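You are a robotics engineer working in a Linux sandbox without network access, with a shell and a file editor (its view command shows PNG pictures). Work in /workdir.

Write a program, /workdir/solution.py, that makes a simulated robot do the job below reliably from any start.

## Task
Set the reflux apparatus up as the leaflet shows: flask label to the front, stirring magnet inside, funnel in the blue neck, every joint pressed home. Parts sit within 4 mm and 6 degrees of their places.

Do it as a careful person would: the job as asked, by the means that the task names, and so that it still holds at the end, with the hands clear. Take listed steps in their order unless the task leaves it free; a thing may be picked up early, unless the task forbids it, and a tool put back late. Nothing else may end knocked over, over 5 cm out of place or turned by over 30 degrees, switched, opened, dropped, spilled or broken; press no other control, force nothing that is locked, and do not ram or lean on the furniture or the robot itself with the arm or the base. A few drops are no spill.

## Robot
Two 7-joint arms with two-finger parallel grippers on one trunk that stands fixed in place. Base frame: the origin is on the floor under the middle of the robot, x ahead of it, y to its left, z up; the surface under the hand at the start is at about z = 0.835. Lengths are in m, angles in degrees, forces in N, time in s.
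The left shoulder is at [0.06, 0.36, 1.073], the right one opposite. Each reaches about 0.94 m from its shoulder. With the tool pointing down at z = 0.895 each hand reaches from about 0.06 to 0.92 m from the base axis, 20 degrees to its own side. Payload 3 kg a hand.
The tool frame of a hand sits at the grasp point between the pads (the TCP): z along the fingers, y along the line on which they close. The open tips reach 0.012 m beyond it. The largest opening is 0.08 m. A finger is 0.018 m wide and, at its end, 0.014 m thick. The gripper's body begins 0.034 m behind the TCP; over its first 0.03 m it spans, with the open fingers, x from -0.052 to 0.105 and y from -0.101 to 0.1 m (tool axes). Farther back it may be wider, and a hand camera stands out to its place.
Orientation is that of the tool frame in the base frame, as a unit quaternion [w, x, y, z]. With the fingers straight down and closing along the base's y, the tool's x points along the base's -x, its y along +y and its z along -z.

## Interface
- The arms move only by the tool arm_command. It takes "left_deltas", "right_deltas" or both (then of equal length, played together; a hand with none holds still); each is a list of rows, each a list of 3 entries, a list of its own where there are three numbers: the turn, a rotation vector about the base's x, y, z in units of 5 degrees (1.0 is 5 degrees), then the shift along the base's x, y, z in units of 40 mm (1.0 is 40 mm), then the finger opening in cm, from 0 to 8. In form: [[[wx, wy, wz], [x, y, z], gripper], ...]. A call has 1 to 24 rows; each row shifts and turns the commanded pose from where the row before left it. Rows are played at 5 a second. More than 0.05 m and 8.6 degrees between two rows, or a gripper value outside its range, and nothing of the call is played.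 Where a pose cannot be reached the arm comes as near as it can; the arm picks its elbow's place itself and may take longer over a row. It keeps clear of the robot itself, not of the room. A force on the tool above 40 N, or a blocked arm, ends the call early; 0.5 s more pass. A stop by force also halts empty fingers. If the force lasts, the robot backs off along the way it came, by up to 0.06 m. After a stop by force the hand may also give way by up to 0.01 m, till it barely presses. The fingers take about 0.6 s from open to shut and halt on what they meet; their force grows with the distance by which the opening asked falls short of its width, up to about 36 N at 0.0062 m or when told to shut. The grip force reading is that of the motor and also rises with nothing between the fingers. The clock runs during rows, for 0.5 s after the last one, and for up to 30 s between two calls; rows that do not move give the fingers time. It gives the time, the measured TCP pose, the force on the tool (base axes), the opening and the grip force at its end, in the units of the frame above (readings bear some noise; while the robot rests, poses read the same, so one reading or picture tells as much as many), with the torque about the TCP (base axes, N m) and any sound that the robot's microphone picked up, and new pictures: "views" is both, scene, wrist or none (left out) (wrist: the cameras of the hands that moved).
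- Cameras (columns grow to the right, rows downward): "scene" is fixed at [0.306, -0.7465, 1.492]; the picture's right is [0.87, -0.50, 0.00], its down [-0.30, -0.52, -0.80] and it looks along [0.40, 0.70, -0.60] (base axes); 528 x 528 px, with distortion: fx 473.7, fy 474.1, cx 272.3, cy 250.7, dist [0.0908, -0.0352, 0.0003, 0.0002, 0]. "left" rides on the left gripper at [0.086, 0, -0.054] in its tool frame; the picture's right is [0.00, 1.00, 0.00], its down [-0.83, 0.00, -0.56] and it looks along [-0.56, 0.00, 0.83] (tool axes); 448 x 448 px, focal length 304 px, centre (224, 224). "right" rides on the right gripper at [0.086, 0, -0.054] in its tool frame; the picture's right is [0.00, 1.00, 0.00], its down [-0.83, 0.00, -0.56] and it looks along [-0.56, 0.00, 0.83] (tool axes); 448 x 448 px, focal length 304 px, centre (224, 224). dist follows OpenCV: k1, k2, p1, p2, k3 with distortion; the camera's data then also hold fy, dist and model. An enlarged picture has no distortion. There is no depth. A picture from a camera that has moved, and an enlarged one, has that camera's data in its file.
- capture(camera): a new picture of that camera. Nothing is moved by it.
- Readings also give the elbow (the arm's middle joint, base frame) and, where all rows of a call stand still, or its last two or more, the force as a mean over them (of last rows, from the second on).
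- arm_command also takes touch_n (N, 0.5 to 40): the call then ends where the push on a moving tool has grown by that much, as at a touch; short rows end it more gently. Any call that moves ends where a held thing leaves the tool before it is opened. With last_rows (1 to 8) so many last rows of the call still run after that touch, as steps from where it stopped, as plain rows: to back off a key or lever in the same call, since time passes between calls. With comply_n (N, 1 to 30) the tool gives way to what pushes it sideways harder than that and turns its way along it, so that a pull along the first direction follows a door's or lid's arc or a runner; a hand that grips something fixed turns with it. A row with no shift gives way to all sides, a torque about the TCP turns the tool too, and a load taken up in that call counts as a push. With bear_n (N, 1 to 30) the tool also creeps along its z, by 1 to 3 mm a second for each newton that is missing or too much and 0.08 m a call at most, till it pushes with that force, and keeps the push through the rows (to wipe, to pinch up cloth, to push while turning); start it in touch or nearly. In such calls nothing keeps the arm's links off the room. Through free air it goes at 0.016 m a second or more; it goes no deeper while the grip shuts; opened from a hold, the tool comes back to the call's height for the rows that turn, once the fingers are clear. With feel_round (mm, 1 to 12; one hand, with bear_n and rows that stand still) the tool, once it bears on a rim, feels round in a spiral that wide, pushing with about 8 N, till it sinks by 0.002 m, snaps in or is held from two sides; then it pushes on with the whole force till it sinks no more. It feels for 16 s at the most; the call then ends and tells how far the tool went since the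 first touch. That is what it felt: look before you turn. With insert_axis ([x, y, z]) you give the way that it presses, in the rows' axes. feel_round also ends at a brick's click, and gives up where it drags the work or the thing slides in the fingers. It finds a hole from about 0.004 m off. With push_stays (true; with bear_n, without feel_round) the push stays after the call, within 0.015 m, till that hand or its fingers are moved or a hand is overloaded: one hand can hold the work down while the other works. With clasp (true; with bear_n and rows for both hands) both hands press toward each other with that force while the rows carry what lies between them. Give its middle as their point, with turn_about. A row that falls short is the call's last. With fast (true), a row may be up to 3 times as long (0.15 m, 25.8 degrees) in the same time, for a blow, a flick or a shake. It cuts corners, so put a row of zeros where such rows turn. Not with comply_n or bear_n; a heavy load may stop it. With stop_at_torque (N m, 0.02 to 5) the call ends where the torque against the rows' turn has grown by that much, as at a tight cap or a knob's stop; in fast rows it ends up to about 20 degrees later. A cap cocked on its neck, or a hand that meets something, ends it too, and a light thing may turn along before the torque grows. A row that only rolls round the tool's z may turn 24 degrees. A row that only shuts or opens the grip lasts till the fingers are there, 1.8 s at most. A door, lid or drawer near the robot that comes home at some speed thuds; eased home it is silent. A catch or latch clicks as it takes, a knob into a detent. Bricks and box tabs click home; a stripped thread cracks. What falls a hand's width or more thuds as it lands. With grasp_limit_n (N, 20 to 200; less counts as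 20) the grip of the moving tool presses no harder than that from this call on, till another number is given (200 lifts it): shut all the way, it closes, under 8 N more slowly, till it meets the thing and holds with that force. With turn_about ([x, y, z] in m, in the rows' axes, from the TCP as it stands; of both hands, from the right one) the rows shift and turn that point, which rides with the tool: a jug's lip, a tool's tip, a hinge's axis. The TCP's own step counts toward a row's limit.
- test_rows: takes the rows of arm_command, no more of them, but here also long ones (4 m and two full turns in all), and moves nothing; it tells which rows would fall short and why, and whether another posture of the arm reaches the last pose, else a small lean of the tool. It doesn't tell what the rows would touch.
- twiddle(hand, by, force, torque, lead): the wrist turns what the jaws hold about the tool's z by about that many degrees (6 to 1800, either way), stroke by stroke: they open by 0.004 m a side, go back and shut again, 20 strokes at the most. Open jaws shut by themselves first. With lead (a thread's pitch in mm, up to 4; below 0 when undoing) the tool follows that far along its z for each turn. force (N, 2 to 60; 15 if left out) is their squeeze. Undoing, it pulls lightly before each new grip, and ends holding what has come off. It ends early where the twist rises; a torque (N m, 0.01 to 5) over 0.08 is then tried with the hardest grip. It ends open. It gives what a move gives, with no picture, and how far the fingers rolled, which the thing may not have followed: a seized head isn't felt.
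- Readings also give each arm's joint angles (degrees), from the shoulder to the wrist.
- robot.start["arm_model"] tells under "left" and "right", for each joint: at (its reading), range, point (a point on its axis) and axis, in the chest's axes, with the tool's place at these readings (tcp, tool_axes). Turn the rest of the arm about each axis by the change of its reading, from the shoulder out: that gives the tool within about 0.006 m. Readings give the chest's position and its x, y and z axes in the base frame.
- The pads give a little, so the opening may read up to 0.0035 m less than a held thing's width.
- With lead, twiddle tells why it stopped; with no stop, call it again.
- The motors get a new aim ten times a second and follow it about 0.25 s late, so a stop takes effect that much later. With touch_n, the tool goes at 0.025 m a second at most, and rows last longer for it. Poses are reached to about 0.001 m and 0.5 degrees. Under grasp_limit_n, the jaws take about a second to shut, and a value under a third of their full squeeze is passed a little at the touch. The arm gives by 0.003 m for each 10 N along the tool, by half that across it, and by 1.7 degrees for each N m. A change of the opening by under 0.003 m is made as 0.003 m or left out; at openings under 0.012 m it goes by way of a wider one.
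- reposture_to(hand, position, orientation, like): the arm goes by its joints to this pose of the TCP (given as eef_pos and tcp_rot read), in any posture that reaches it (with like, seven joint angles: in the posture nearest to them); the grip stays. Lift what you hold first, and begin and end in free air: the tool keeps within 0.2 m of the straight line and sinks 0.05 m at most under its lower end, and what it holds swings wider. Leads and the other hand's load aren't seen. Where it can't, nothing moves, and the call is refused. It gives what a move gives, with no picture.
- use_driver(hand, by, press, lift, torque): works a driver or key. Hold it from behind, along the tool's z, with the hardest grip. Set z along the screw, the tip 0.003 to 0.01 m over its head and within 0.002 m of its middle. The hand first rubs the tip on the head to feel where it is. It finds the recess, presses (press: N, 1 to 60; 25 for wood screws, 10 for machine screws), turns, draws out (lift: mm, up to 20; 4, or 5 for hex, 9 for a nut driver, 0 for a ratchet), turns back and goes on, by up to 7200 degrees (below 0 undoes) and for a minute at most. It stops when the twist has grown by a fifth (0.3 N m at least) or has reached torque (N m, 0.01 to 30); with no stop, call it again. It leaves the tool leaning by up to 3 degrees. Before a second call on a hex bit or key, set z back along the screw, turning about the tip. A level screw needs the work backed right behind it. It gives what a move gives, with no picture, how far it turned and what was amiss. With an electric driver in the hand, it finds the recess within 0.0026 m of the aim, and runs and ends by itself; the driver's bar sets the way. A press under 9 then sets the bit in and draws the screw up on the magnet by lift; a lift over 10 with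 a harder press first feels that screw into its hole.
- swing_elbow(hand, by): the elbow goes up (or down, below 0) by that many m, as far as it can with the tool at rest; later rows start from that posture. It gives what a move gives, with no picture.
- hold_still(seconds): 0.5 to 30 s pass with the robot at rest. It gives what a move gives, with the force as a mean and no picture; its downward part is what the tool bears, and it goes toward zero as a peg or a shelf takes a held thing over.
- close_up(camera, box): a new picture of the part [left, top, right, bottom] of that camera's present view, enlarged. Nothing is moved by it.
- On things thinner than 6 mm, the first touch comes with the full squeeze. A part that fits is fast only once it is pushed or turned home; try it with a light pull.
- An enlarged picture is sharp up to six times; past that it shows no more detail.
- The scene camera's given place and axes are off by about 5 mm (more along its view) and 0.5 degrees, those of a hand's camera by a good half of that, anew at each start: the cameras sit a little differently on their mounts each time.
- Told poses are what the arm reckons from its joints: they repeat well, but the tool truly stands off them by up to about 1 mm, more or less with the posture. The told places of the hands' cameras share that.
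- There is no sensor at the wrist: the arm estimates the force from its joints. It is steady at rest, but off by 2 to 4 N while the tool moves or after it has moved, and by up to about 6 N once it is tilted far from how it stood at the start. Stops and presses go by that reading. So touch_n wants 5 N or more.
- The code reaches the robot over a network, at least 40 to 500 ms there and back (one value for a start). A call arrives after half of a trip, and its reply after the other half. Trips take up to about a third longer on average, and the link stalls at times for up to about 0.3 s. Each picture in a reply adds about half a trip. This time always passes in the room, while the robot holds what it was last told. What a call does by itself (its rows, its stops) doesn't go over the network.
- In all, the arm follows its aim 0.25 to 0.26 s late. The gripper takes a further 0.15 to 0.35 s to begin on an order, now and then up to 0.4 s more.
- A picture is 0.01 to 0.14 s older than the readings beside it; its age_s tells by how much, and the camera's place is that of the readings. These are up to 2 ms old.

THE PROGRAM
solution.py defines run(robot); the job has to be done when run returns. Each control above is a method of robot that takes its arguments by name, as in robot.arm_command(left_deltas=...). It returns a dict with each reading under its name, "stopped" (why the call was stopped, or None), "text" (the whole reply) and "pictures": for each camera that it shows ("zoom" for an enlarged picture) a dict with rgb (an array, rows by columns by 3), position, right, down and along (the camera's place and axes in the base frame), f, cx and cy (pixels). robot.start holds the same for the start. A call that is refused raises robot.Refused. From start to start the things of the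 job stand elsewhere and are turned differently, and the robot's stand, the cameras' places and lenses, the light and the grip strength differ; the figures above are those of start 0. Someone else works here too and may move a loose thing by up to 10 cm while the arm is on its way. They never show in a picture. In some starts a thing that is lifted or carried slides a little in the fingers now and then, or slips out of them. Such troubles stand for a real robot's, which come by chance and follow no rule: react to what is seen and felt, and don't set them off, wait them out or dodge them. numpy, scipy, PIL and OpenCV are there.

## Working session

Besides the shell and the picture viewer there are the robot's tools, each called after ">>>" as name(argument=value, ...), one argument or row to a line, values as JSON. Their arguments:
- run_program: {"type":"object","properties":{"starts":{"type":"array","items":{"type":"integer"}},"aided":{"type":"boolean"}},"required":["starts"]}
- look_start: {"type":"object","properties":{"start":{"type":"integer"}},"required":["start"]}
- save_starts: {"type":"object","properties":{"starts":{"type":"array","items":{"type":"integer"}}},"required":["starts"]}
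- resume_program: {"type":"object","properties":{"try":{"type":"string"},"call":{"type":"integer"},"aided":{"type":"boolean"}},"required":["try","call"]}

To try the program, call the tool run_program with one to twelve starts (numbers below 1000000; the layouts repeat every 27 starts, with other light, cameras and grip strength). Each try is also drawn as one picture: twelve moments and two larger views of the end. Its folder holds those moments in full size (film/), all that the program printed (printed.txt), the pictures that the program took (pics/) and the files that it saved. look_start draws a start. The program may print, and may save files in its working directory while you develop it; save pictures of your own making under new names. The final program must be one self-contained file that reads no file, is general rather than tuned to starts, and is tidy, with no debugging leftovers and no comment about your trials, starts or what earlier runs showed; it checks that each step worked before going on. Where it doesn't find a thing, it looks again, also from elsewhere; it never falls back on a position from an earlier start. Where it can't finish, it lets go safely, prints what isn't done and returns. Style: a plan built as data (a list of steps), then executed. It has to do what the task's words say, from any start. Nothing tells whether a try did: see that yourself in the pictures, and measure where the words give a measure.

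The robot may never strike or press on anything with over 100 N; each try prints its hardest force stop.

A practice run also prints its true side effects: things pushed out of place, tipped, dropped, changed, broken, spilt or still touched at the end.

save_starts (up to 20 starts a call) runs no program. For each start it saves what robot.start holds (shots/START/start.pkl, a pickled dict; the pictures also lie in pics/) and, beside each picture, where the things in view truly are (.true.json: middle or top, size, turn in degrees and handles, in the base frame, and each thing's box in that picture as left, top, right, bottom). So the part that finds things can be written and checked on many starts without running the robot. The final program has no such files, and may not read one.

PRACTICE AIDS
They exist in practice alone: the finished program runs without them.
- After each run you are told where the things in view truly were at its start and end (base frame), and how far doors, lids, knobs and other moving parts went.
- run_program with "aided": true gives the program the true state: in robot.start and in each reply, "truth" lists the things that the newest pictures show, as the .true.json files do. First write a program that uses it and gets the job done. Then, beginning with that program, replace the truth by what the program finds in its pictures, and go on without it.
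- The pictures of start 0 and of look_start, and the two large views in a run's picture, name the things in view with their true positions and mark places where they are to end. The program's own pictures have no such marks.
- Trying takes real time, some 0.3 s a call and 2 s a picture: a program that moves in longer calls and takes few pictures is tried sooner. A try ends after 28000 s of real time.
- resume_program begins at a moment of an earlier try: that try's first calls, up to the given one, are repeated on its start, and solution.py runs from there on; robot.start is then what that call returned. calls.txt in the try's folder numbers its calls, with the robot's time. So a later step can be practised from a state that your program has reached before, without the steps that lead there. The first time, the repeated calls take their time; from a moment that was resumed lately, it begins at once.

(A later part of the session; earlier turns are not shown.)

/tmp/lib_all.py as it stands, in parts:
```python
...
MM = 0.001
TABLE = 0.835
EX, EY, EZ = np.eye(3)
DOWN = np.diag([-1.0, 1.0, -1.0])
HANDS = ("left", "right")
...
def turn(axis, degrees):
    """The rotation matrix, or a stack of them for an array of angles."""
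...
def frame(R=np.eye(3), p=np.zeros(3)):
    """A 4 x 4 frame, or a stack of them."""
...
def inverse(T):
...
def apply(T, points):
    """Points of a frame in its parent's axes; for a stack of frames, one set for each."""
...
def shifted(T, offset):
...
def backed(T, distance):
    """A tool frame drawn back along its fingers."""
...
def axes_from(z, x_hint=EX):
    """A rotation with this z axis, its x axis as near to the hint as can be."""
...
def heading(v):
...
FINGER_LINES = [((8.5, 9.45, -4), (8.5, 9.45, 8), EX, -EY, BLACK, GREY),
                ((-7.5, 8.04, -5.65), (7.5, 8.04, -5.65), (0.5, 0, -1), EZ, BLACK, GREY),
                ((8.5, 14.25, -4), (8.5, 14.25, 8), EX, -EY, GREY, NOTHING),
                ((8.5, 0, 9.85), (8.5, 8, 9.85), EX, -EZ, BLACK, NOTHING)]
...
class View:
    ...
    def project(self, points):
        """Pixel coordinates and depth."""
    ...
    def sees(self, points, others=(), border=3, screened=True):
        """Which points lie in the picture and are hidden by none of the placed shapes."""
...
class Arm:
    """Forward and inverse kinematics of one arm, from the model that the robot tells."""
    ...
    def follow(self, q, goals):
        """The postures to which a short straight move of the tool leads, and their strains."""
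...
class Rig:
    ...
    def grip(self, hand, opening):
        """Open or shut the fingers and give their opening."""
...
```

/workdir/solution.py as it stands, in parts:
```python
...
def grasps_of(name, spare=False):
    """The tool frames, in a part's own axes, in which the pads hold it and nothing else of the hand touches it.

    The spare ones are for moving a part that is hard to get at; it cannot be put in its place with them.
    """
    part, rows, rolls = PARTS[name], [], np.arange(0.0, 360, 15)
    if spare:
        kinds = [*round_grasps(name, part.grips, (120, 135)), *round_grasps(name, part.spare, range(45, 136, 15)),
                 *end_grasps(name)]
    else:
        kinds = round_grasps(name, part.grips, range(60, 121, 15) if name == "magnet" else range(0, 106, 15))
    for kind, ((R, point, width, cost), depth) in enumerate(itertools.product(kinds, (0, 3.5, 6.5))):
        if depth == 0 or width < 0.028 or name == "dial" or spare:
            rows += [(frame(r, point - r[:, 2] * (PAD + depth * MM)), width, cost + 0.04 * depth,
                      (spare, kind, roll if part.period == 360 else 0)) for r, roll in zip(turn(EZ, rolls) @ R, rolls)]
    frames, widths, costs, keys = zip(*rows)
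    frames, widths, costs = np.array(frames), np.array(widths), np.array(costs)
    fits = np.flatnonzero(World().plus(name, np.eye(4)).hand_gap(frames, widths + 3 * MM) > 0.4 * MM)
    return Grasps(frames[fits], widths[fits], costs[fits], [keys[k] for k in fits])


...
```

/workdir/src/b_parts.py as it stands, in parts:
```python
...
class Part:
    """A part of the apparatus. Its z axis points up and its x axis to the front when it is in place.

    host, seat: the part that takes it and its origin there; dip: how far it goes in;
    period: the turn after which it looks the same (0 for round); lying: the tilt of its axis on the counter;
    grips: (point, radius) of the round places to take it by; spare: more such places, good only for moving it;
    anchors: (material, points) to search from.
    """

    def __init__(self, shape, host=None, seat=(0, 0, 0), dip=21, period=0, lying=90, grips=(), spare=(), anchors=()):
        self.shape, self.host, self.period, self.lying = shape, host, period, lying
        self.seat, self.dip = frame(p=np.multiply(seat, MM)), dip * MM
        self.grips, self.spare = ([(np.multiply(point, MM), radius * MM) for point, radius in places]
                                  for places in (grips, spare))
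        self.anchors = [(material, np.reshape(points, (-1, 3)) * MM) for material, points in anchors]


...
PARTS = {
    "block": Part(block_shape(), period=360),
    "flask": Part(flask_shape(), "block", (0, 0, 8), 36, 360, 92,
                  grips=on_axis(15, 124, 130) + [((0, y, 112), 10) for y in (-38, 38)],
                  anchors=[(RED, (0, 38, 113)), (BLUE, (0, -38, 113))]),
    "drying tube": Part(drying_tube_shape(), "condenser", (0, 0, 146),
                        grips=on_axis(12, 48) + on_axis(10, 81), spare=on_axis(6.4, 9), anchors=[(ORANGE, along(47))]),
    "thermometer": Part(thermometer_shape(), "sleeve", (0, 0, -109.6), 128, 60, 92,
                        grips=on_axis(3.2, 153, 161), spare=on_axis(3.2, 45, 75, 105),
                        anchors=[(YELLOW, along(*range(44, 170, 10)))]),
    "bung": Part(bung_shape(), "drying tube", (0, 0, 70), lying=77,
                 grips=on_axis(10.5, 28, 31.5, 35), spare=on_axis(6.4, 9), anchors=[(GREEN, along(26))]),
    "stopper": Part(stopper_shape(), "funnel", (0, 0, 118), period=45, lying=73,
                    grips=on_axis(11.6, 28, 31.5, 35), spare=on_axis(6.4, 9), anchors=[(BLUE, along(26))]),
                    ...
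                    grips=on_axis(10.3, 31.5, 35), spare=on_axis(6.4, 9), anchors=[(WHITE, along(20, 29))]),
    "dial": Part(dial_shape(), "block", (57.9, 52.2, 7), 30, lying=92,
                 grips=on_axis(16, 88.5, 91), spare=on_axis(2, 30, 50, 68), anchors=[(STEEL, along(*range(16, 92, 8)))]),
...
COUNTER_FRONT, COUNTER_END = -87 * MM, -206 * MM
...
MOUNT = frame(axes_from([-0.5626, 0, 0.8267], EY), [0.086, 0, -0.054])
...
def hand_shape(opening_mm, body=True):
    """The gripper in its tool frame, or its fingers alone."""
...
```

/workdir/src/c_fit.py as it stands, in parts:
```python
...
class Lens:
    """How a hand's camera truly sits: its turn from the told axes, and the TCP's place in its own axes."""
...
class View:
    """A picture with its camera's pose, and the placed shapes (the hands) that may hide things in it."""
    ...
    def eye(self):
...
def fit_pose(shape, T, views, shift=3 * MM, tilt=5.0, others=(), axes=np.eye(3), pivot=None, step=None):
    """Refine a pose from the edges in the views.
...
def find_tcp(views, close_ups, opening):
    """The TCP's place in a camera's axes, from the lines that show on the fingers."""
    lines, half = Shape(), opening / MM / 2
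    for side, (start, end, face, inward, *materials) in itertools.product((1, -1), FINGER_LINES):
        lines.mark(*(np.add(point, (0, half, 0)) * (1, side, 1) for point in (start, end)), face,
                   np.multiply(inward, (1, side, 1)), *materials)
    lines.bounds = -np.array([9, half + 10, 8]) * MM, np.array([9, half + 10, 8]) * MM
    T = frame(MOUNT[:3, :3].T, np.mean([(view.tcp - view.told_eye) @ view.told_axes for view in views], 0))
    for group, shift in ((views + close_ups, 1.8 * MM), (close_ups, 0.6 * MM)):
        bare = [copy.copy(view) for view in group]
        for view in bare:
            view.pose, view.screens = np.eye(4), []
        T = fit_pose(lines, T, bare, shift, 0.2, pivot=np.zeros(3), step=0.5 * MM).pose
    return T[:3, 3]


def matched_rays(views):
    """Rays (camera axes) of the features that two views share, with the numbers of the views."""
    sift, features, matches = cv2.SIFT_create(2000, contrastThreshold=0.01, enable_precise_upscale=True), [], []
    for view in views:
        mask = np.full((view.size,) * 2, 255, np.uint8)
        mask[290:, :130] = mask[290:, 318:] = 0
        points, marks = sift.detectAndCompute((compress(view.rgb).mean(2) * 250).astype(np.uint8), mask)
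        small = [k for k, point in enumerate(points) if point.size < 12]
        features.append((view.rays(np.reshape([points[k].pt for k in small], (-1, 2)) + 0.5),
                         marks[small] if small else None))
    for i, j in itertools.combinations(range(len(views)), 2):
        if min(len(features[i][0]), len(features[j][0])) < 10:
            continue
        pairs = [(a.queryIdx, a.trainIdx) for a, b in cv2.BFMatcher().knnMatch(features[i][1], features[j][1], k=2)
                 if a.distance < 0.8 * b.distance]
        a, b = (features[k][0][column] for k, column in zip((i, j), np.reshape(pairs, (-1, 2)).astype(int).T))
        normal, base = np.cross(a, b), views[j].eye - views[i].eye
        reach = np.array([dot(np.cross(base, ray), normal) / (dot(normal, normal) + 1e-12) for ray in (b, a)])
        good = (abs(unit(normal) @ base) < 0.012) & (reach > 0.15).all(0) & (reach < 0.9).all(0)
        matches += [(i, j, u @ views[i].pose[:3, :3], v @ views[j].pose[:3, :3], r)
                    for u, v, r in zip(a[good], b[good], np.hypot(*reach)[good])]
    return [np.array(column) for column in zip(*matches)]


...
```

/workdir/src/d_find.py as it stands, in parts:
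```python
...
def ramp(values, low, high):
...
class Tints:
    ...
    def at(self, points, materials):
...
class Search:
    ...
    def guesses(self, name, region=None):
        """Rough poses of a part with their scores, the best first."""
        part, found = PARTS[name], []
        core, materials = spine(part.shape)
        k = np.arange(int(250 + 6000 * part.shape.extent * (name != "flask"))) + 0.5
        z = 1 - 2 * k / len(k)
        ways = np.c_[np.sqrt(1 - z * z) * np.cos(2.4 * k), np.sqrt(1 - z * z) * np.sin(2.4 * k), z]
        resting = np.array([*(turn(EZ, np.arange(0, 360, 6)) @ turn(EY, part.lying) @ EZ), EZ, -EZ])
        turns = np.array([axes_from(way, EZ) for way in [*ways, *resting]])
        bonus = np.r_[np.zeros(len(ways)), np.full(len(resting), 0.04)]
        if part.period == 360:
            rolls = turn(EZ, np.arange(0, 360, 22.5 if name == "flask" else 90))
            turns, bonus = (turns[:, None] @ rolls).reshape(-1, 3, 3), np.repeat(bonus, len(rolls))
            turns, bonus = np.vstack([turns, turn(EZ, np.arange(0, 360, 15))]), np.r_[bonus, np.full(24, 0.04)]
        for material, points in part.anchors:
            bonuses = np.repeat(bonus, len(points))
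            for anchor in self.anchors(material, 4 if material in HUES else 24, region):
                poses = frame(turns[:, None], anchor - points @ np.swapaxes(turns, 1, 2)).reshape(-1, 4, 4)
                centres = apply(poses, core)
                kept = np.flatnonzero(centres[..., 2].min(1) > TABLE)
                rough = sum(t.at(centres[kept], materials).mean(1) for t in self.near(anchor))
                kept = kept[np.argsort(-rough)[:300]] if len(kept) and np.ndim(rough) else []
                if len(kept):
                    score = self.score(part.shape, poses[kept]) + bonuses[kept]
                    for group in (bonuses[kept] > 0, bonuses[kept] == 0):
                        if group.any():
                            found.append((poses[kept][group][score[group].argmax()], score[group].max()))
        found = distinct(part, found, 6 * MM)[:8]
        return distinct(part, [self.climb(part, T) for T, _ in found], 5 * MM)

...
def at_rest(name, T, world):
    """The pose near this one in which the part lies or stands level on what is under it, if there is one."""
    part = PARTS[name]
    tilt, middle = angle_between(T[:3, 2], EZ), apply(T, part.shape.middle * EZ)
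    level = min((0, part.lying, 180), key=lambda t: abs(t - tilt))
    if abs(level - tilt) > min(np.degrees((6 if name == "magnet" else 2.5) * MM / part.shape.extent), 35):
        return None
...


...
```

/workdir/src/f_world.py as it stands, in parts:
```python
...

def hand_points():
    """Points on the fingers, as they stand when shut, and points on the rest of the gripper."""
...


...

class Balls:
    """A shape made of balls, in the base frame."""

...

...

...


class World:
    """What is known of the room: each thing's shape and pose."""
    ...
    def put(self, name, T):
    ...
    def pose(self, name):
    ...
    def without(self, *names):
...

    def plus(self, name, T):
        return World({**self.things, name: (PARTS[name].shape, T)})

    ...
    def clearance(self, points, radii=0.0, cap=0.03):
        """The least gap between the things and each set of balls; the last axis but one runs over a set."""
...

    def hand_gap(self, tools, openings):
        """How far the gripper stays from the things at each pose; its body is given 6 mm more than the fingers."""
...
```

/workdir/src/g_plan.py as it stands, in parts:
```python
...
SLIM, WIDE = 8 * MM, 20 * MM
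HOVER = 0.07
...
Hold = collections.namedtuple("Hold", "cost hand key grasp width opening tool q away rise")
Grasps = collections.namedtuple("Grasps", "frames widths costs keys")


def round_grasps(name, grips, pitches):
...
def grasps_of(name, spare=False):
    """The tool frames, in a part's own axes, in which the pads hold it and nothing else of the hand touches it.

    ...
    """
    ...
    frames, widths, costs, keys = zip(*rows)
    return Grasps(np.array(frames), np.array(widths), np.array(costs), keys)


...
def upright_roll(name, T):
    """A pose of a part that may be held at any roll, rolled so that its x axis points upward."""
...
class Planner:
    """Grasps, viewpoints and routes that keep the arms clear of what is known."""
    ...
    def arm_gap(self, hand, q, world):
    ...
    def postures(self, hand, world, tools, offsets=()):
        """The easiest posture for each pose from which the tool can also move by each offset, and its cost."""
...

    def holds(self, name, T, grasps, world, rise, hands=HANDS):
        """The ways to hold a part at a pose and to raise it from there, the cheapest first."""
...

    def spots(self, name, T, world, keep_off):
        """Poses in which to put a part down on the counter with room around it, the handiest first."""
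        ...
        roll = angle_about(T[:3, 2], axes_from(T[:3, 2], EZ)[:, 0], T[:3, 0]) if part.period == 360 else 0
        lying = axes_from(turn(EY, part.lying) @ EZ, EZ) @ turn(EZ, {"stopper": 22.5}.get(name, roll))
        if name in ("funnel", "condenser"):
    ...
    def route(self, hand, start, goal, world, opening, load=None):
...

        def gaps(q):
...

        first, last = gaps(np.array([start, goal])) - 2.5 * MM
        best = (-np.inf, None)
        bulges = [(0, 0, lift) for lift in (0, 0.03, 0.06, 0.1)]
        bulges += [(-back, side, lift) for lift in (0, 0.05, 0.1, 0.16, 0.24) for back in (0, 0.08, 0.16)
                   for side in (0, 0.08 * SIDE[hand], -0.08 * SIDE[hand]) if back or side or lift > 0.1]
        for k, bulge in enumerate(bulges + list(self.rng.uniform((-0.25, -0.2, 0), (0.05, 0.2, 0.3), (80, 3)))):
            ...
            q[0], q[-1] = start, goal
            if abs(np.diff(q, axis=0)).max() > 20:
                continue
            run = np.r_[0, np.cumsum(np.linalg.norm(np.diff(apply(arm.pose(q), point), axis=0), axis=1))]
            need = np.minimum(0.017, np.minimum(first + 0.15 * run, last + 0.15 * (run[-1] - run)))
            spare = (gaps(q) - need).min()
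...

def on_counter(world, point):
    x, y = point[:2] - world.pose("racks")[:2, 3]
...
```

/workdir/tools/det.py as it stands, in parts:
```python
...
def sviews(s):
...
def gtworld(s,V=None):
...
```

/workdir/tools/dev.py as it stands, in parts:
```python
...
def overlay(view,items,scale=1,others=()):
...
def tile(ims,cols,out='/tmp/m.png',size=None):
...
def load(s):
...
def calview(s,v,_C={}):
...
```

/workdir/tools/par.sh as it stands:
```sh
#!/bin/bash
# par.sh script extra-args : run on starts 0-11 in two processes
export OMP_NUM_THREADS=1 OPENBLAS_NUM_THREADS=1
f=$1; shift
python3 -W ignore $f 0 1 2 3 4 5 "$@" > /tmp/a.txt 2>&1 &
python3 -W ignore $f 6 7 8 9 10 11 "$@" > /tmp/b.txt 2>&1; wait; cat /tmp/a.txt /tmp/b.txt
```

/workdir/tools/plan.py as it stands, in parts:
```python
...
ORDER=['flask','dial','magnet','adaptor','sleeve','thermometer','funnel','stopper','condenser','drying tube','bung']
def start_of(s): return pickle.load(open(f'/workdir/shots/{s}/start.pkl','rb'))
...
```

```bash
cd /workdir; python3 - <<'E'
p='/workdir/src/g_plan.py';s=open(p).read()
s=s.replace('''    return Grasps(np.array(frames), np.array(widths), np.array(costs), keys)
''','''    frames, widths, costs = np.array(frames), np.array(widths), np.array(costs)
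    fits = np.flatnonzero(World().plus(name, np.eye(4)).hand_gap(frames, widths + 3 * MM, MM) > 0.4 * MM)
    return Grasps(frames[fits], widths[fits], costs[fits], [keys[k] for k in fits])
''')
a=s.index('    def holds(self');b=s.index('    def spots(self')
s=s[:a]+'''    def holds(self, name, T, grasps, world, rise, hands=HANDS, least=1.2 * MM):
        """The ways to hold a part at a pose and to raise it from there, the cheapest first."""
        world = world.without(name)
        above, tools = world.without("counter"), T @ grasps.frames
        k = np.flatnonzero((tools[:, 2, 2] < 0.3) & (tools[:, 2, 3] > TABLE))
        k = k[world.only("counter").hand_gap(tools[k], grasps.widths[k] + WIDE, 2 * MM) > least]
        gap = np.full(len(k), 0.012)
        for height in np.linspace(0, rise, 2 + int(rise / 0.035)):
            gap = np.minimum(gap, above.hand_gap(shifted(tools[k], height * EZ), grasps.widths[k] + SLIM, 0.012))
            k, gap = k[gap > least], gap[gap > least]
        away, opening = np.zeros((len(k), 3)), np.zeros(len(k))
        for (margin, room), upward in itertools.product(((WIDE, 3 * MM), (SLIM, least)), (False, True)):
            todo = np.flatnonzero(opening == 0)
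            way = HOVER * (np.tile(EZ, (len(k), 1)) if upward else -tools[k, :3, 2])
            for share in (0, 0.15, 0.3, 0.65, 1):
                poses, openings = shifted(tools[k[todo]], share * way[todo]), grasps.widths[k[todo]] + margin
                free = above.hand_gap(poses, openings, 4 * MM) > np.minimum(gap[todo], room) - 0.1 * MM
                free[free] = World().plus(name, T).hand_gap(poses[free], openings[free], MM) > 0.3 * MM
                todo = todo[free]
            away[todo], opening[todo] = way[todo], grasps.widths[k[todo]] + margin
        k, gap, away, opening = (column[opening > 0] for column in (k, gap, away, opening))
        base = grasps.costs[k] + 0.8 * ramp(gap, 0.012, 0.001) ** 2 + 0.15 * (opening < grasps.widths[k] + WIDE)
        holds = []
        for hand in hands if len(k) else ():
            q, cost = self.postures(hand, world, tools[k], (away, rise * EZ))
            holds += [Hold(base[i] + 0.6 * cost[i], hand, grasps.keys[k[i]], grasps.frames[k[i]], grasps.widths[k[i]],
                           opening[i], tools[k[i]], q[i], away[i], rise) for i in np.flatnonzero(np.isfinite(cost))]
        return sorted(holds, key=lambda hold: hold.cost)

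    def stroke(self, series, world, opening):
        """Of several series of tool poses, the part of one that a hand can best follow from its start."""
        best = None
        for tools, worth in series:
            clear = world.hand_gap(np.r_[[backed(tools[0], HOVER), backed(tools[0], HOVER / 2)], tools], opening, 4 * MM)
            tools = tools[:max(0, np.r_[clear > 2 * MM, False].argmin() - 2)]
            for hand in HANDS if len(tools) > 1 else ():
                (q,), (cost,) = self.postures(hand, world, tools[:1], [-HOVER * tools[0, :3, 2]])
                there = q
                for count, tool in enumerate(tools[1:] if np.isfinite(cost) else (), 2):
                    there, strain = self.arms[hand].follow(there, tool)
                    if strain > 0.8 or self.arm_gap(hand, there, world) < 8 * MM:
                        break
                    cost = max(cost, strain)
                    if best is None or worth[count - 1] - 0.3 * cost > best.worth:
                        best = Stroke(worth[count - 1] - 0.3 * cost, hand, tools[:count], q)
        return best

    def slides(self, name, T, world):
        """Ways to slide a lying part along its axis and to turn it that end where there is room to take it.

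        Each is a series of level frames at the part's thickest place; the shortest come first.
        """
        part, others = PARTS[name], world.without(name, "counter")
        point, radius = max(part.grips, key=lambda grip: (grip[1], -np.linalg.norm(grip[0] - part.shape.middle)))
        start = frame(turn(EZ, heading(T[:3, 2])), apply(T, point))
        skin = part.shape.skin(0.006)
        body = apply(inverse(start) @ T, skin[::1 + len(skin) // 150])
        least = min(others.clearance(apply(start, body)) - 1.5 * MM, 0.0)
        steps = np.array([frame(p=0.01 * EX), frame(p=-0.01 * EX), frame(turn(EZ, 15)), frame(turn(EZ, -15))])
        takes = frame(turn(EZ, [0, 180]) @ DOWN, 7 * MM * EZ)
        paths, seen = [[start]], set()
        for _ in range(26):
            ends = (np.array([path[-1] for path in paths])[:, None] @ steps).reshape(-1, 4, 4)
            fresh = []
            for k, end in enumerate(ends):
                cell = (*np.rint((end[:2, 3] - start[:2, 3]) / 0.009), round(heading(end[:3, 0] @ start[:3, :3]) / 15) % 24)
                if cell not in seen and on_counter(world, end[:3, 3], min(0.04, edge_gap(world, start[:3, 3]) - MM)):
                    seen.add(cell)
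                    fresh.append(k)
            fresh = np.array(fresh, int)
            fresh = fresh[others.clearance(apply(ends[fresh], body), cap=2 * MM) > least]
            if len(fresh) == 0:
                return
            paths = [paths[k // 4] + [ends[k]] for k in fresh]
            room = others.hand_gap((ends[fresh, None] @ takes).reshape(-1, 4, 4), 2 * radius + WIDE, 6 * MM)
            roomy = (room.reshape(-1, 2).max(1) > 5 * MM) & (ends[fresh, 0, 3] < 0.84)
            yield from (shifted(np.array(path), (TABLE + 2 * radius - start[2, 3]) * EZ)
                        for path, fine in zip(paths, roomy) if fine)

    def nudge(self, name, T, world):
        """A stroke of the shut fingertips, pressed on a lying part, that brings it toward a roomier place."""
        best, tips = None, frame(turn(EZ, [90, -90, 60, -60, 120, -120, 30, -30, 150, -150, 0, 180]) @ DOWN, 12 * MM * EZ)
        for path in itertools.islice(self.slides(name, T, world), 0, 40, 2):
            worth = np.linspace(0, 1, len(path)) + (np.arange(len(path)) == len(path) - 1)
            stroke = self.stroke([(path @ tip, worth - 0.03 * (k // 2)) for k, tip in enumerate(tips)], world.without(name), 0)
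            if stroke and (best is None or stroke.worth > best.worth):
                best = stroke
            if best and best.worth > 1.5:
                break
        return best

'''+s[b:]
s=s.replace('''Grasps = collections.namedtuple("Grasps", "frames widths costs keys")
''','''Grasps = collections.namedtuple("Grasps", "frames widths costs keys")
Stroke = collections.namedtuple("Stroke", "worth hand tools q")
''')
s=s[:s.index('def on_counter')]+'''def edge_gap(world, point):
    """How far a point lies within the counter's edges."""
    x, y = np.moveaxis(point[..., :2] - world.pose("racks")[:2, 3], -1, 0)
    return np.min([x - COUNTER_FRONT, 0.5 - x, y - COUNTER_END, 1.2 - y], 0)


def on_counter(world, point, margin=0.0):
    return edge_gap(world, point) > margin
'''
s=s.replace("lying = axes_from(turn(EY, part.lying) @ EZ, EZ)","lying = axes_from(turn(EY, part.lying[-1]) @ EZ, EZ)")
s=s.replace('''        first, last = gaps(np.array([start, goal])) - 2.5 * MM
''','''        first, last = gaps(np.array([start, goal])) - 2.5 * MM
        if last < -4 * MM:
            return None
        brink = min(edge_gap(world, ends).min(), 0.03) - 5 * MM if load is not None else -np.inf
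''')
s=s.replace('''            if abs(np.diff(q, axis=0)).max() > 20:
                continue
            run = np.r_[0, np.cumsum(np.linalg.norm(np.diff(apply(arm.pose(q), point), axis=0), axis=1))]
''','''            track = apply(arm.pose(q), point)
            if abs(np.diff(q, axis=0)).max() > 20 or (k < 60 and edge_gap(world, track).min() < brink):
                continue
            run = np.r_[0, np.cumsum(np.linalg.norm(np.diff(track, axis=0), axis=1))]
''')
open(p,'w').write(s)

p='/workdir/src/f_world.py';s=open(p).read()
a=s.index('def hand_points');b=s.index('class Balls')
s=s[:a]+'''def clusters(points, count):
    """Points in groups of equal size, each led by its most central one, and the groups' radii."""
    groups = [points]
    while len(groups) < count:
        groups = [half for group in groups
                  for half in np.array_split(group[np.argsort(group[:, np.ptp(group, axis=0).argmax()])], 2)]
    groups = [group[np.argsort(np.linalg.norm(group - group.mean(0), axis=1))] for group in groups]
    groups = np.array([np.resize(group, (len(groups[0]), 3)) for group in groups])
    return groups, np.linalg.norm(groups - groups[:, :1], axis=2).max(1)


def hand_clusters():
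    """Points on the shut fingers and on the rest of the gripper: groups, radii, margins and how they open."""
    finger, whole = hand_shape(2, False).skin(0.007), hand_shape(0).skin(0.014)
    finger, reach = clusters(finger[finger[:, 1] > 0] - EY * MM, 8)
    body, radii = clusters(whole[whole[:, 2] < -33.5 * MM], 32)
    size = max(finger.shape[1], body.shape[1])
    groups = np.array([np.resize(group, (size, 3)) for group in [*finger, *(finger * (1, -1, 1)), *body]])
    return groups, np.r_[reach, reach, radii], np.repeat([0, 0, 6 * MM], [8, 8, 32]), np.repeat([0.5, -0.5, 0], [8, 8, 32])


HAND_POINTS, HAND_RADII, HAND_MARGINS, HAND_SPREAD = hand_clusters()


'''+s[b:]
a=s.index('    def hand_gap')
s=s[:a]+'''    def hand_gap(self, tools, openings, cap=0.02):
        """How far the gripper stays from the things at each pose; its body is given 6 mm more than the fingers."""
        spread = (np.broadcast_to(openings, len(tools))[:, None] * HAND_SPREAD)[..., None] * EY
        heads = apply(tools, HAND_POINTS[:, 0] + spread)[:, :, None]
        rough = self.clearance(heads, (HAND_RADII + HAND_MARGINS)[:, None], cap)
        gap = np.minimum((rough + HAND_RADII + (rough >= cap)).min(1, initial=cap), cap)
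        n, k = np.nonzero((rough < gap[:, None]) & (gap[:, None] > -5 * MM))
        np.minimum.at(gap, n, self.clearance(apply(tools[n], HAND_POINTS[k] + spread[n, k, None]), HAND_MARGINS[k, None], cap))
        return gap
'''
s=s.replace('''    def plus(self''','''    def only(self, *names):
        return World({name: self.things[name] for name in names})

    def plus(self''')
open(p,'w').write(s)

p='/workdir/src/b_parts.py';s=open(p).read()
s=s.replace("period=0, lying=90,","period=0, lying=(90,),").replace("lying: the tilt of its axis on the counter","lying: the tilts of its axis on the counter")
s=s.replace("36, 360, 92,","36, 360, (92,),").replace("128, 60, 92,","128, 60, (92,),").replace("lying=77","lying=(77, 90)").replace("lying=73","lying=(73, 90)").replace("lying=92","lying=(92,)")
open(p,'w').write(s)
p='/workdir/src/d_find.py';s=open(p).read()
s=s.replace("turn(EY, part.lying) @ EZ)","turn(EY, part.lying[0]) @ EZ)").replace("min((0, part.lying, 180)","min((0, *part.lying, 180)")
open(p,'w').write(s)
p='/workdir/src/c_fit.py';s=open(p).read()
a=s.index('    T = frame(MOUNT[:3, :3].T, np.mean');b=s.index('def matched_rays')
s=s[:a]+'''    told = np.mean([(view.tcp - view.told_eye) @ view.told_axes for view in views], 0)
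    views, close_ups = [[copy.copy(view) for view in group] for group in (views[:3], close_ups)]
    for view in views + close_ups:
        view.pose, view.screens = np.eye(4), []
    fits = []
    for start in (told, Lens().tcp, *(Lens().tcp + 3 * MM * np.vstack([np.eye(3), -np.eye(3)]))):
        T = fit_pose(lines, frame(MOUNT[:3, :3].T, start), views + close_ups, 1.8 * MM, 0.2, pivot=np.zeros(3), step=0.5 * MM).pose
        fits.append(fit_pose(lines, T, close_ups, 0.6 * MM, 0.2, pivot=np.zeros(3), step=0.5 * MM))
    return max(fits, key=lambda fit: fit.quality).pose[:3, 3]


'''+s[b:]
open(p,'w').write(s)
E
cat > tools/picks.py <<'E'
__name__='x'
exec(open('/workdir/tools/plan.py').read())
for s in map(int,sys.argv[1:]):
    W,G=gtworld(s);st=start_of(s);P=Planner({h:Arm(st,h) for h in HANDS});out='%d'%s
    for n,T in G.items(): W.put(n,T)
    room=W.pose('racks')[:3,3];W.put('block',frame(turn(EZ,180),room+[0.05,0.28,0]));t0=time.time()
    for n in ORDER:
        T=W.pose(n);r=at_rest(n,T,W);T=upright_roll(n,T if r is None else r)
        w=W.without('block');h=P.holds(n,T,grasps_of(n),w,.05)
        if not h:
            out+=' | %s %s'%(n,((apply(T,PARTS[n].shape.middle)-room)*1e3).round()[:2])
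            if P.holds(n,T,grasps_of(n,True),w,.05): out+=' spare'
            t1=time.time();k=P.nudge(n,T,w)
            out+=' NONUDGE' if not k else ' nudge %.1f/%d'%(k.worth,len(k.tools))
            out+=' %.0fs'%(time.time()-t1)
        del W.things[n]
    print(out,'%.0fs'%(time.time()-t0),flush=True)
E
tools/par.sh tools/picks.py
cat > /tmp/t.py <<'E'
__name__='x'
exec(open('/workdir/tools/det.py').read())
C=pickle.load(open('/workdir/tools/cal12.pkl','rb'))
for s in map(int,sys.argv[1:]):
    D=load(s);o='%d'%s
    for k,h in enumerate(('right','left')):
        def mk(v):
            w=calview(s,v);u=View(v);u.tcp=(w.told@inverse(_MOUNT))[:3,3]-C[s]['off'][k];return u
        V=[mk(v) for v in D if v['cam']==h and v['tag']=='survey'];Z=[mk(v) for v in D if v['cam']==h and 'fing' in v['tag']]
        t=time.time();o+=' %d %s %.0fs'%(len(Z),((find_tcp(V,Z,0.0799)-C[s]['pc'][k])*1e3).round(1),time.time()-t)
    print(o)
E
python3 -W ignore -c "
import pickle;D=pickle.load(open('/workdir/runs/007_start3/survey.pkl','rb'));print({v['tag'] for v in D})"
```

```text
0 | drying tube [172. -72.] spare nudge 2.0/7 0s 6s
1 | dial [280. 413.] spare NONUDGE 3s | stopper [158. 147.] spare nudge 2.0/4 0s 7s
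2 | dial [214. 686.] NONUDGE 4s | adaptor [163.  60.] NONUDGE 3s | drying tube [-40.  69.] nudge 2.0/9 0s | bung [182.   0.] nudge 2.0/3 0s 11s
3 | dial [150. 551.] NONUDGE 3s | adaptor [194. -76.] NONUDGE 6s | stopper [42. 12.] nudge 1.9/6 0s 12s
4 | dial [195. 664.] NONUDGE 1s | adaptor [161.  77.] NONUDGE 1s | drying tube [40. 40.] nudge 2.0/12 0s 5s
5 3s
6 | dial [222. 406.] spare NONUDGE 3s | adaptor [165.  57.] spare nudge 2.0/3 0s 10s
7 | stopper [157.  65.] nudge 2.0/6 0s | condenser [233.  99.] NONUDGE 1s 4s
8 | adaptor [160. -51.] nudge 2.0/6 0s | funnel [113. 153.] spare nudge 2.0/4 0s | condenser [-62. -36.] spare nudge 2.0/14 1s 4s
9 | stopper [ 35. -53.] nudge 2.0/6 0s | drying tube [157. -49.] nudge 2.0/10 0s 4s
10 | dial [227. 590.] nudge 0.7/6 3s | adaptor [-41. -95.] spare nudge 2.0/5 0s | funnel [111. 138.] spare nudge 2.0/6 0s | stopper [-56. 113.] spare nudge 2.0/3 0s 8s
11 | stopper [51. 65.] spare nudge 2.0/2 0s 6s
{'finger', 'rubber sleeve', 'thermometer adaptor', 'stirring magnet', 'stem thermometer', 'heating block', 'dropping funnel', 'vented bung', 'three-neck flask', 'start', 'drying tube', 'clear', 'dial thermometer', 'funnel stopper', 'coil condenser', 'survey'}
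```

```bash
cd /workdir; sed -i "s/'fing' in v\['tag'\]/v['tag']=='finger'/" /tmp/t.py; cat >> tools/dev.py <<'E'
def topdown(W,extra=(),k=750,label=''):
    im=np.full((int(.62*k),int(1.05*k),3),40,np.uint8);room=W.pose('racks')[:3,3]
    for sh,T,c in [(*W.things[n],None) for n in W.things if n not in('counter','shelf')]+[(*e,(255,0,255)) for e in extra]:
        P=apply(T,sh.skin(0.004 if sh.extent<.2 else .012))-room;P=P[np.argsort(P[:,2])]
        for p in P:
            cv2.circle(im,(int((.82-p[1])*k),int((.5-p[0])*k)),1,c or (int(min(255,80+p[2]*1800)),int(max(0,220-p[2]*900)),120),-1)
    cv2.line(im,(0,int((.5-COUNTER_FRONT)*k)),(2000,int((.5-COUNTER_FRONT)*k)),(255,255,255));cv2.putText(im,label,(5,20),0,.7,(255,255,255),2)
    return im
E
cat > /tmp/td.py <<'E'
__name__='x'
exec(open('/workdir/tools/det.py').read())
ims=[]
for s in (1,2,3,4,7,10):
    W,G=gtworld(s)
    for n,T in G.items(): W.put(n,T)
    ims.append(topdown(W,label='%d room %s'%(s,W.pose('racks')[:2,3])))
tile(ims,2)
E
python3 -W ignore /tmp/td.py; tools/par.sh /tmp/t.py
```

```text
0 4 [ 0.1 -0.4  0.6] 1s 4 [-0.  -0.5  0.6] 1s
1 4 [ 0.  -0.4  0.6] 2s 4 [-0.  -0.5  0.6] 1s
2 4 [ 0.1 -0.5  0.5] 1s 4 [-0.1 -0.4  0.5] 1s
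3 4 [ 0.1 -0.4  0.5] 1s 4 [-2.5  1.2  4.7] 1s
4 4 [ 0.  -0.4  0.6] 2s 4 [-0.  -0.4  0.6] 1s
5 4 [ 0.  -0.5  0.5] 1s 4 [-0.  -0.4  0.6] 1s
6 4 [ 0.1 -0.5  0.4] 1s 4 [-0.  -0.5  0.4] 1s
7 4 [ 0.  -0.4  0.6] 1s 4 [-0.  -0.5  0.6] 1s
8 4 [ 0.  -0.4  0.6] 1s 4 [ 0.  -0.4  0.6] 1s
9 4 [ 0.  -0.4  0.7] 1s 4 [ 0.1 -0.4  0.6] 2s
10 4 [ 0.  -0.5  0.4] 1s 4 [-0.  -0.4  0.5] 1s
11 4 [-0.  -0.5  0.5] 1s 4 [ 0.  -0.4  0.5] 1s
```

View /tmp/m.png

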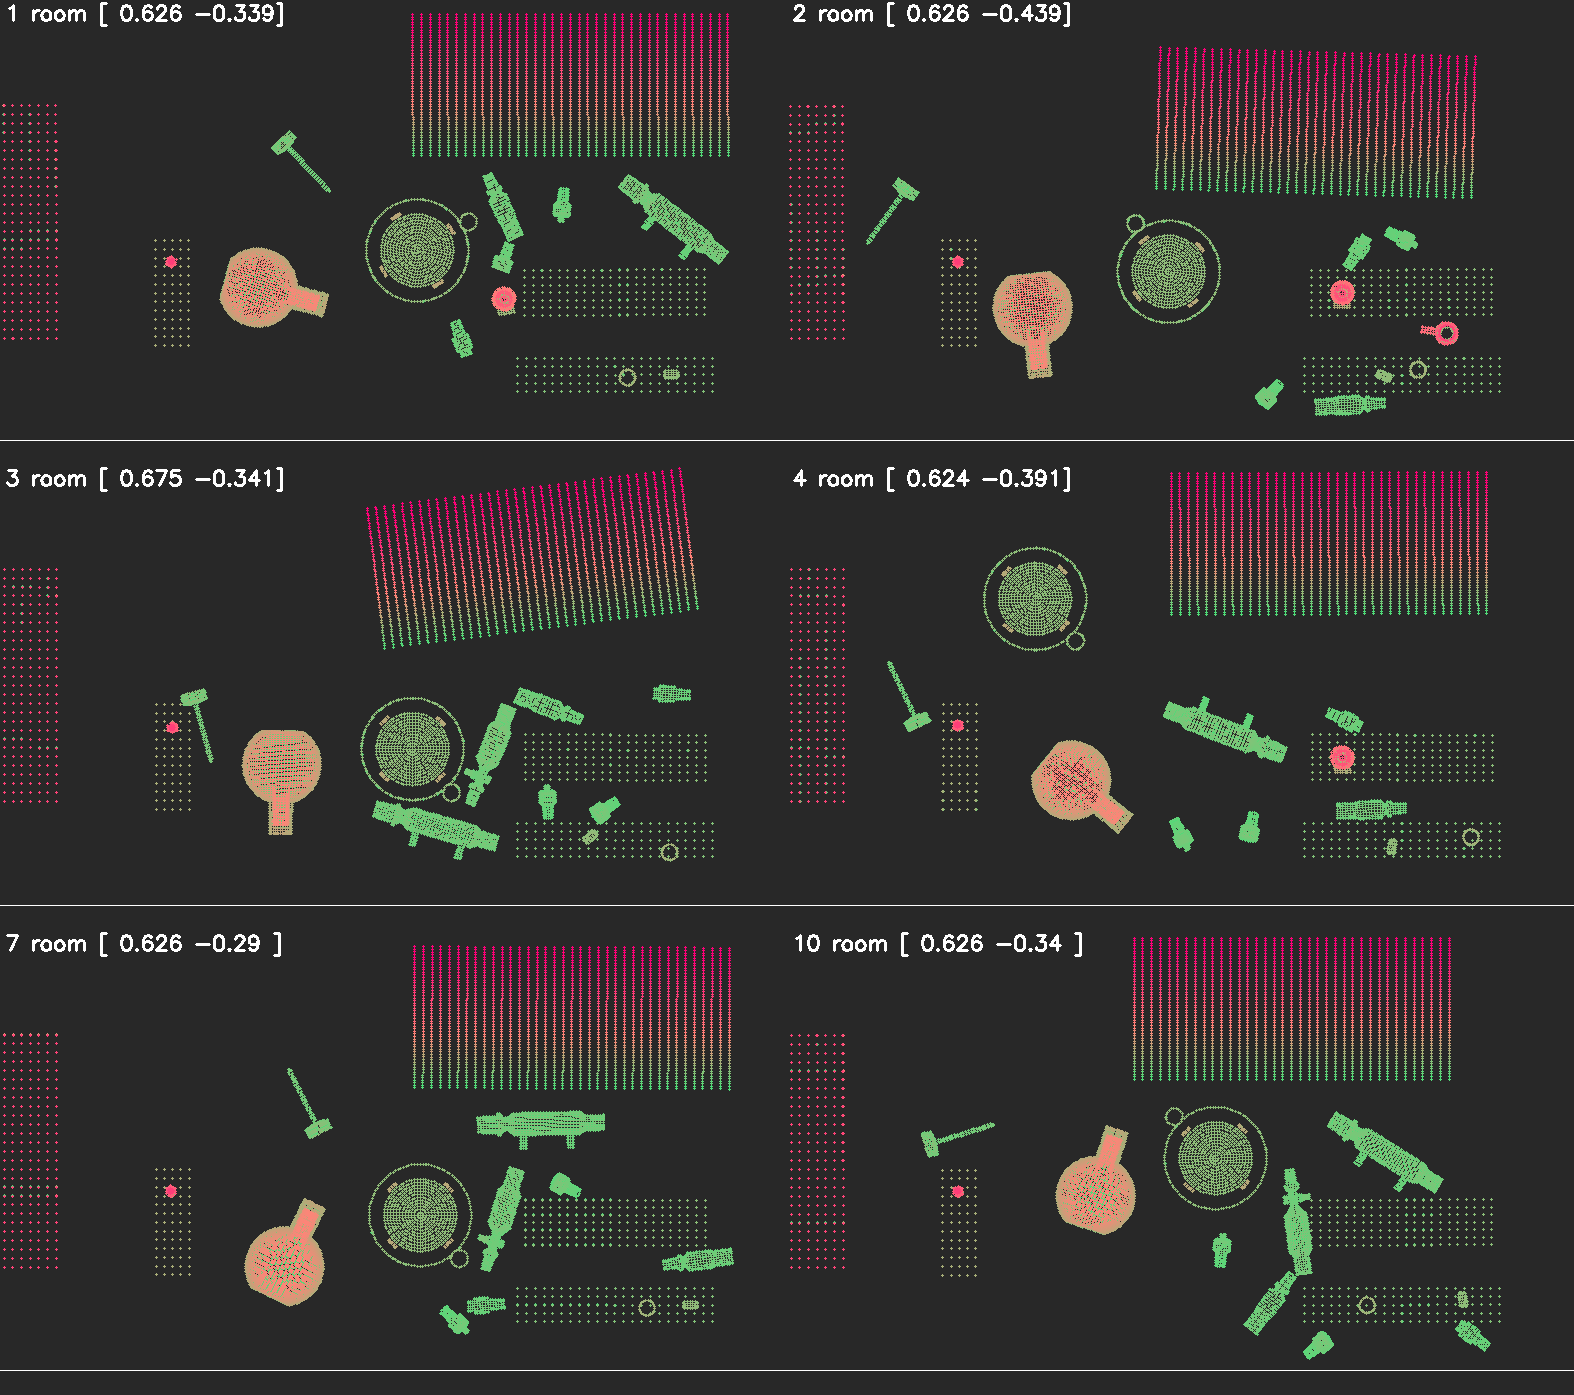

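```bash
cd /workdir; cat > /tmp/t2.py <<'E'
__name__='x'
exec(open('/workdir/tools/det.py').read())
C=pickle.load(open('/workdir/tools/cal12.pkl','rb'))
s=3;D=load(s);k=1;h='left'
def mk(v):
    w=calview(s,v);u=View(v);u.tcp=(w.told@inverse(_MOUNT))[:3,3]-C[s]['off'][k];return u
V=[mk(v) for v in D if v['cam']==h and v['tag']=='survey'];Z=[mk(v) for v in D if v['cam']==h and v['tag']=='finger']
p=find_tcp(V,Z,0.0799);print(p,C[s]['pc'][k],Lens().tcp,np.mean([(view.tcp - view.told_eye) @ view.told_axes for view in V], 0))
ims=[]
for t in (p,C[s]['pc'][k]+[0,-.00042,.00055]):
    for z in Z[:2]:
        z.pose=np.eye(4);ims.append(overlay(z,[(hand_shape(80,False),frame(MOUNT[:3,:3].T,t))]))
D,V=sviews(2);W,G=gtworld(2)
B=[v for v in V if v.sees(np.array([apply(W.pose('racks'),[.15,.78,.08])]),border=20,screened=False)[0]]
ims+=[overlay(v,[W.things['balance']]) for v in B[:4]]
tile(ims,4,size=400)
E
python3 -W ignore /tmp/t2.py
```

```text
[-0.003  0.038  0.099] [-0.     0.037  0.095] [-0.     0.041  0.093] [0.    0.041 0.093]
```

View /tmp/m.png

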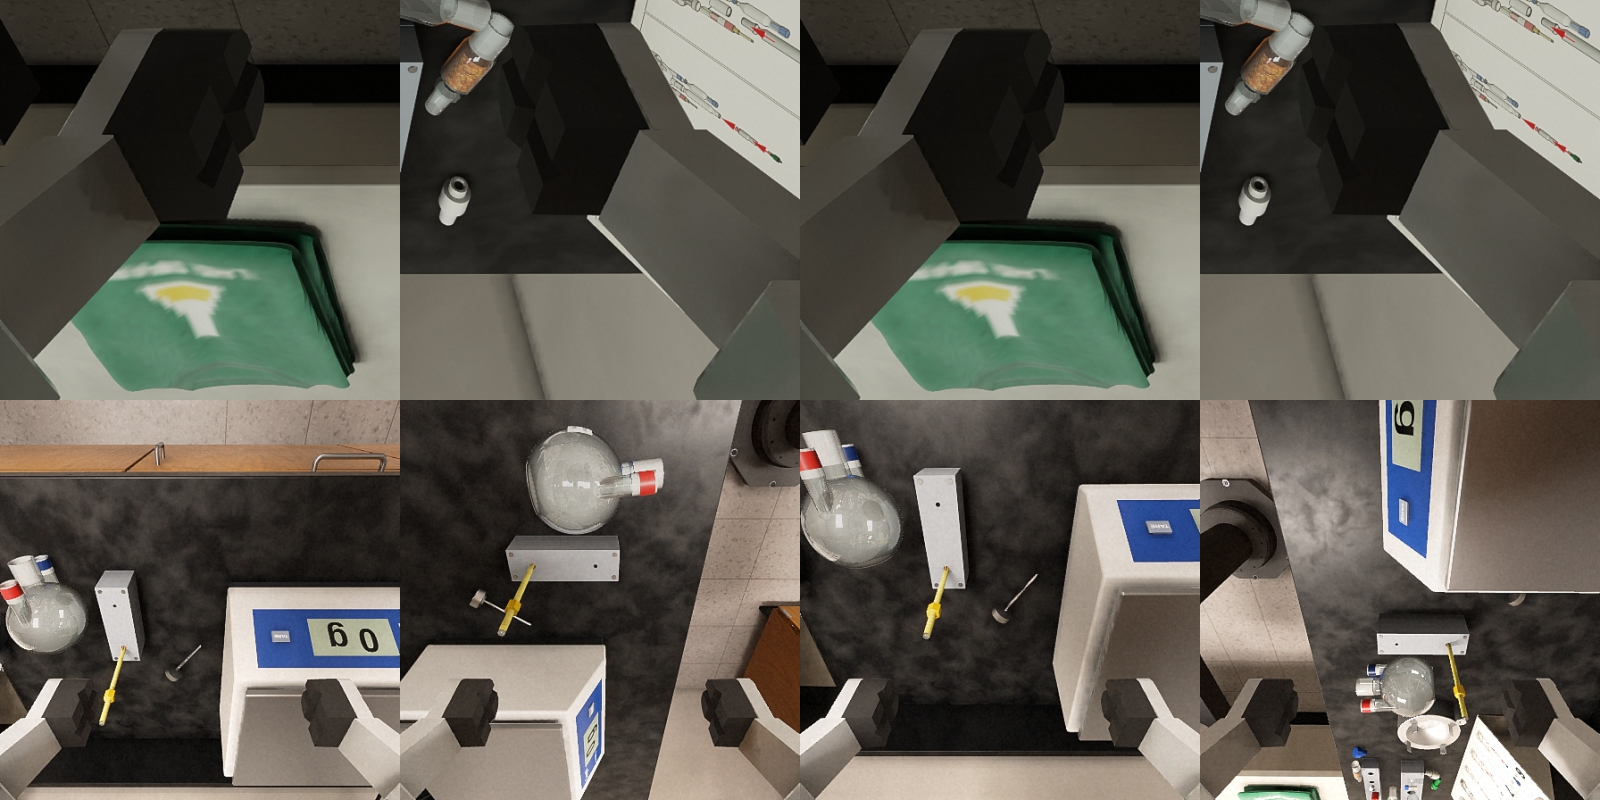

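```bash
cd /workdir; cat > /tmp/t2.py <<'E'
__name__='x'
exec(open('/workdir/tools/det.py').read())
C=pickle.load(open('/workdir/tools/cal12.pkl','rb'))
s=3;D=load(s);k=1;h='left'
def mk(v):
    w=calview(s,v);u=View(v);u.tcp=(w.told@inverse(_MOUNT))[:3,3]-C[s]['off'][k];return u
V=[mk(v) for v in D if v['cam']==h and v['tag']=='survey'];Z=[mk(v) for v in D if v['cam']==h and v['tag']=='finger']
p=find_tcp(V,Z,0.0799)
ims=[]
for z in Z:
    z.pose=np.eye(4);im=(255*np.clip(z.rgb/140,0,1)**.6).astype(np.uint8)
    for t,c in ((p,(255,0,0)),(C[s]['pc'][k]+[0,-.00042,.00055],(0,255,0))):
        for side in (1,-1):
            for a,b,*_ in FINGER_LINES:
                for q in z.project(apply(frame(MOUNT[:3,:3].T,t),(np.linspace(a,b,8)+[0,39.95,0])*[1,side,1]*MM))[0]: cv2.circle(im,tuple(q.astype(int)),2,c,-1)
    ims.append(im)
tile(ims,4,size=400)
D,V=sviews(2);W,G=gtworld(2)
for v in V:
  if v.eye[1]>0.1: print(v.eye,[ (v.project(apply(W.pose('racks'),np.array(P)*MM))[0]*400/448).round() for P in ([55,750,0],[355,750,0],[55,750,60],[130,750,150],[355,750,150])])
E
python3 -W ignore /tmp/t2.py
```

```text
[0.473 0.271 1.195] [array([226., 178.]), array([219., 300.]), array([229., 201.]), array([232., 293.]), array([224., 377.])]
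[0.613 0.221 1.194] [array([273.,  80.]), array([250., 254.]), array([286.,  91.]), array([298., 199.]), array([267., 333.])]
[0.7   0.448 1.194] [array([185., 134.]), array([403., 135.]), array([182., 152.]), array([259., 194.]), array([503., 195.])]
[0.69  0.188 1.194] [array([ 188., -164.]), array([ 548., -166.]), array([ 185., -214.]), array([ 370., -378.]), array([ 967., -382.])]
```

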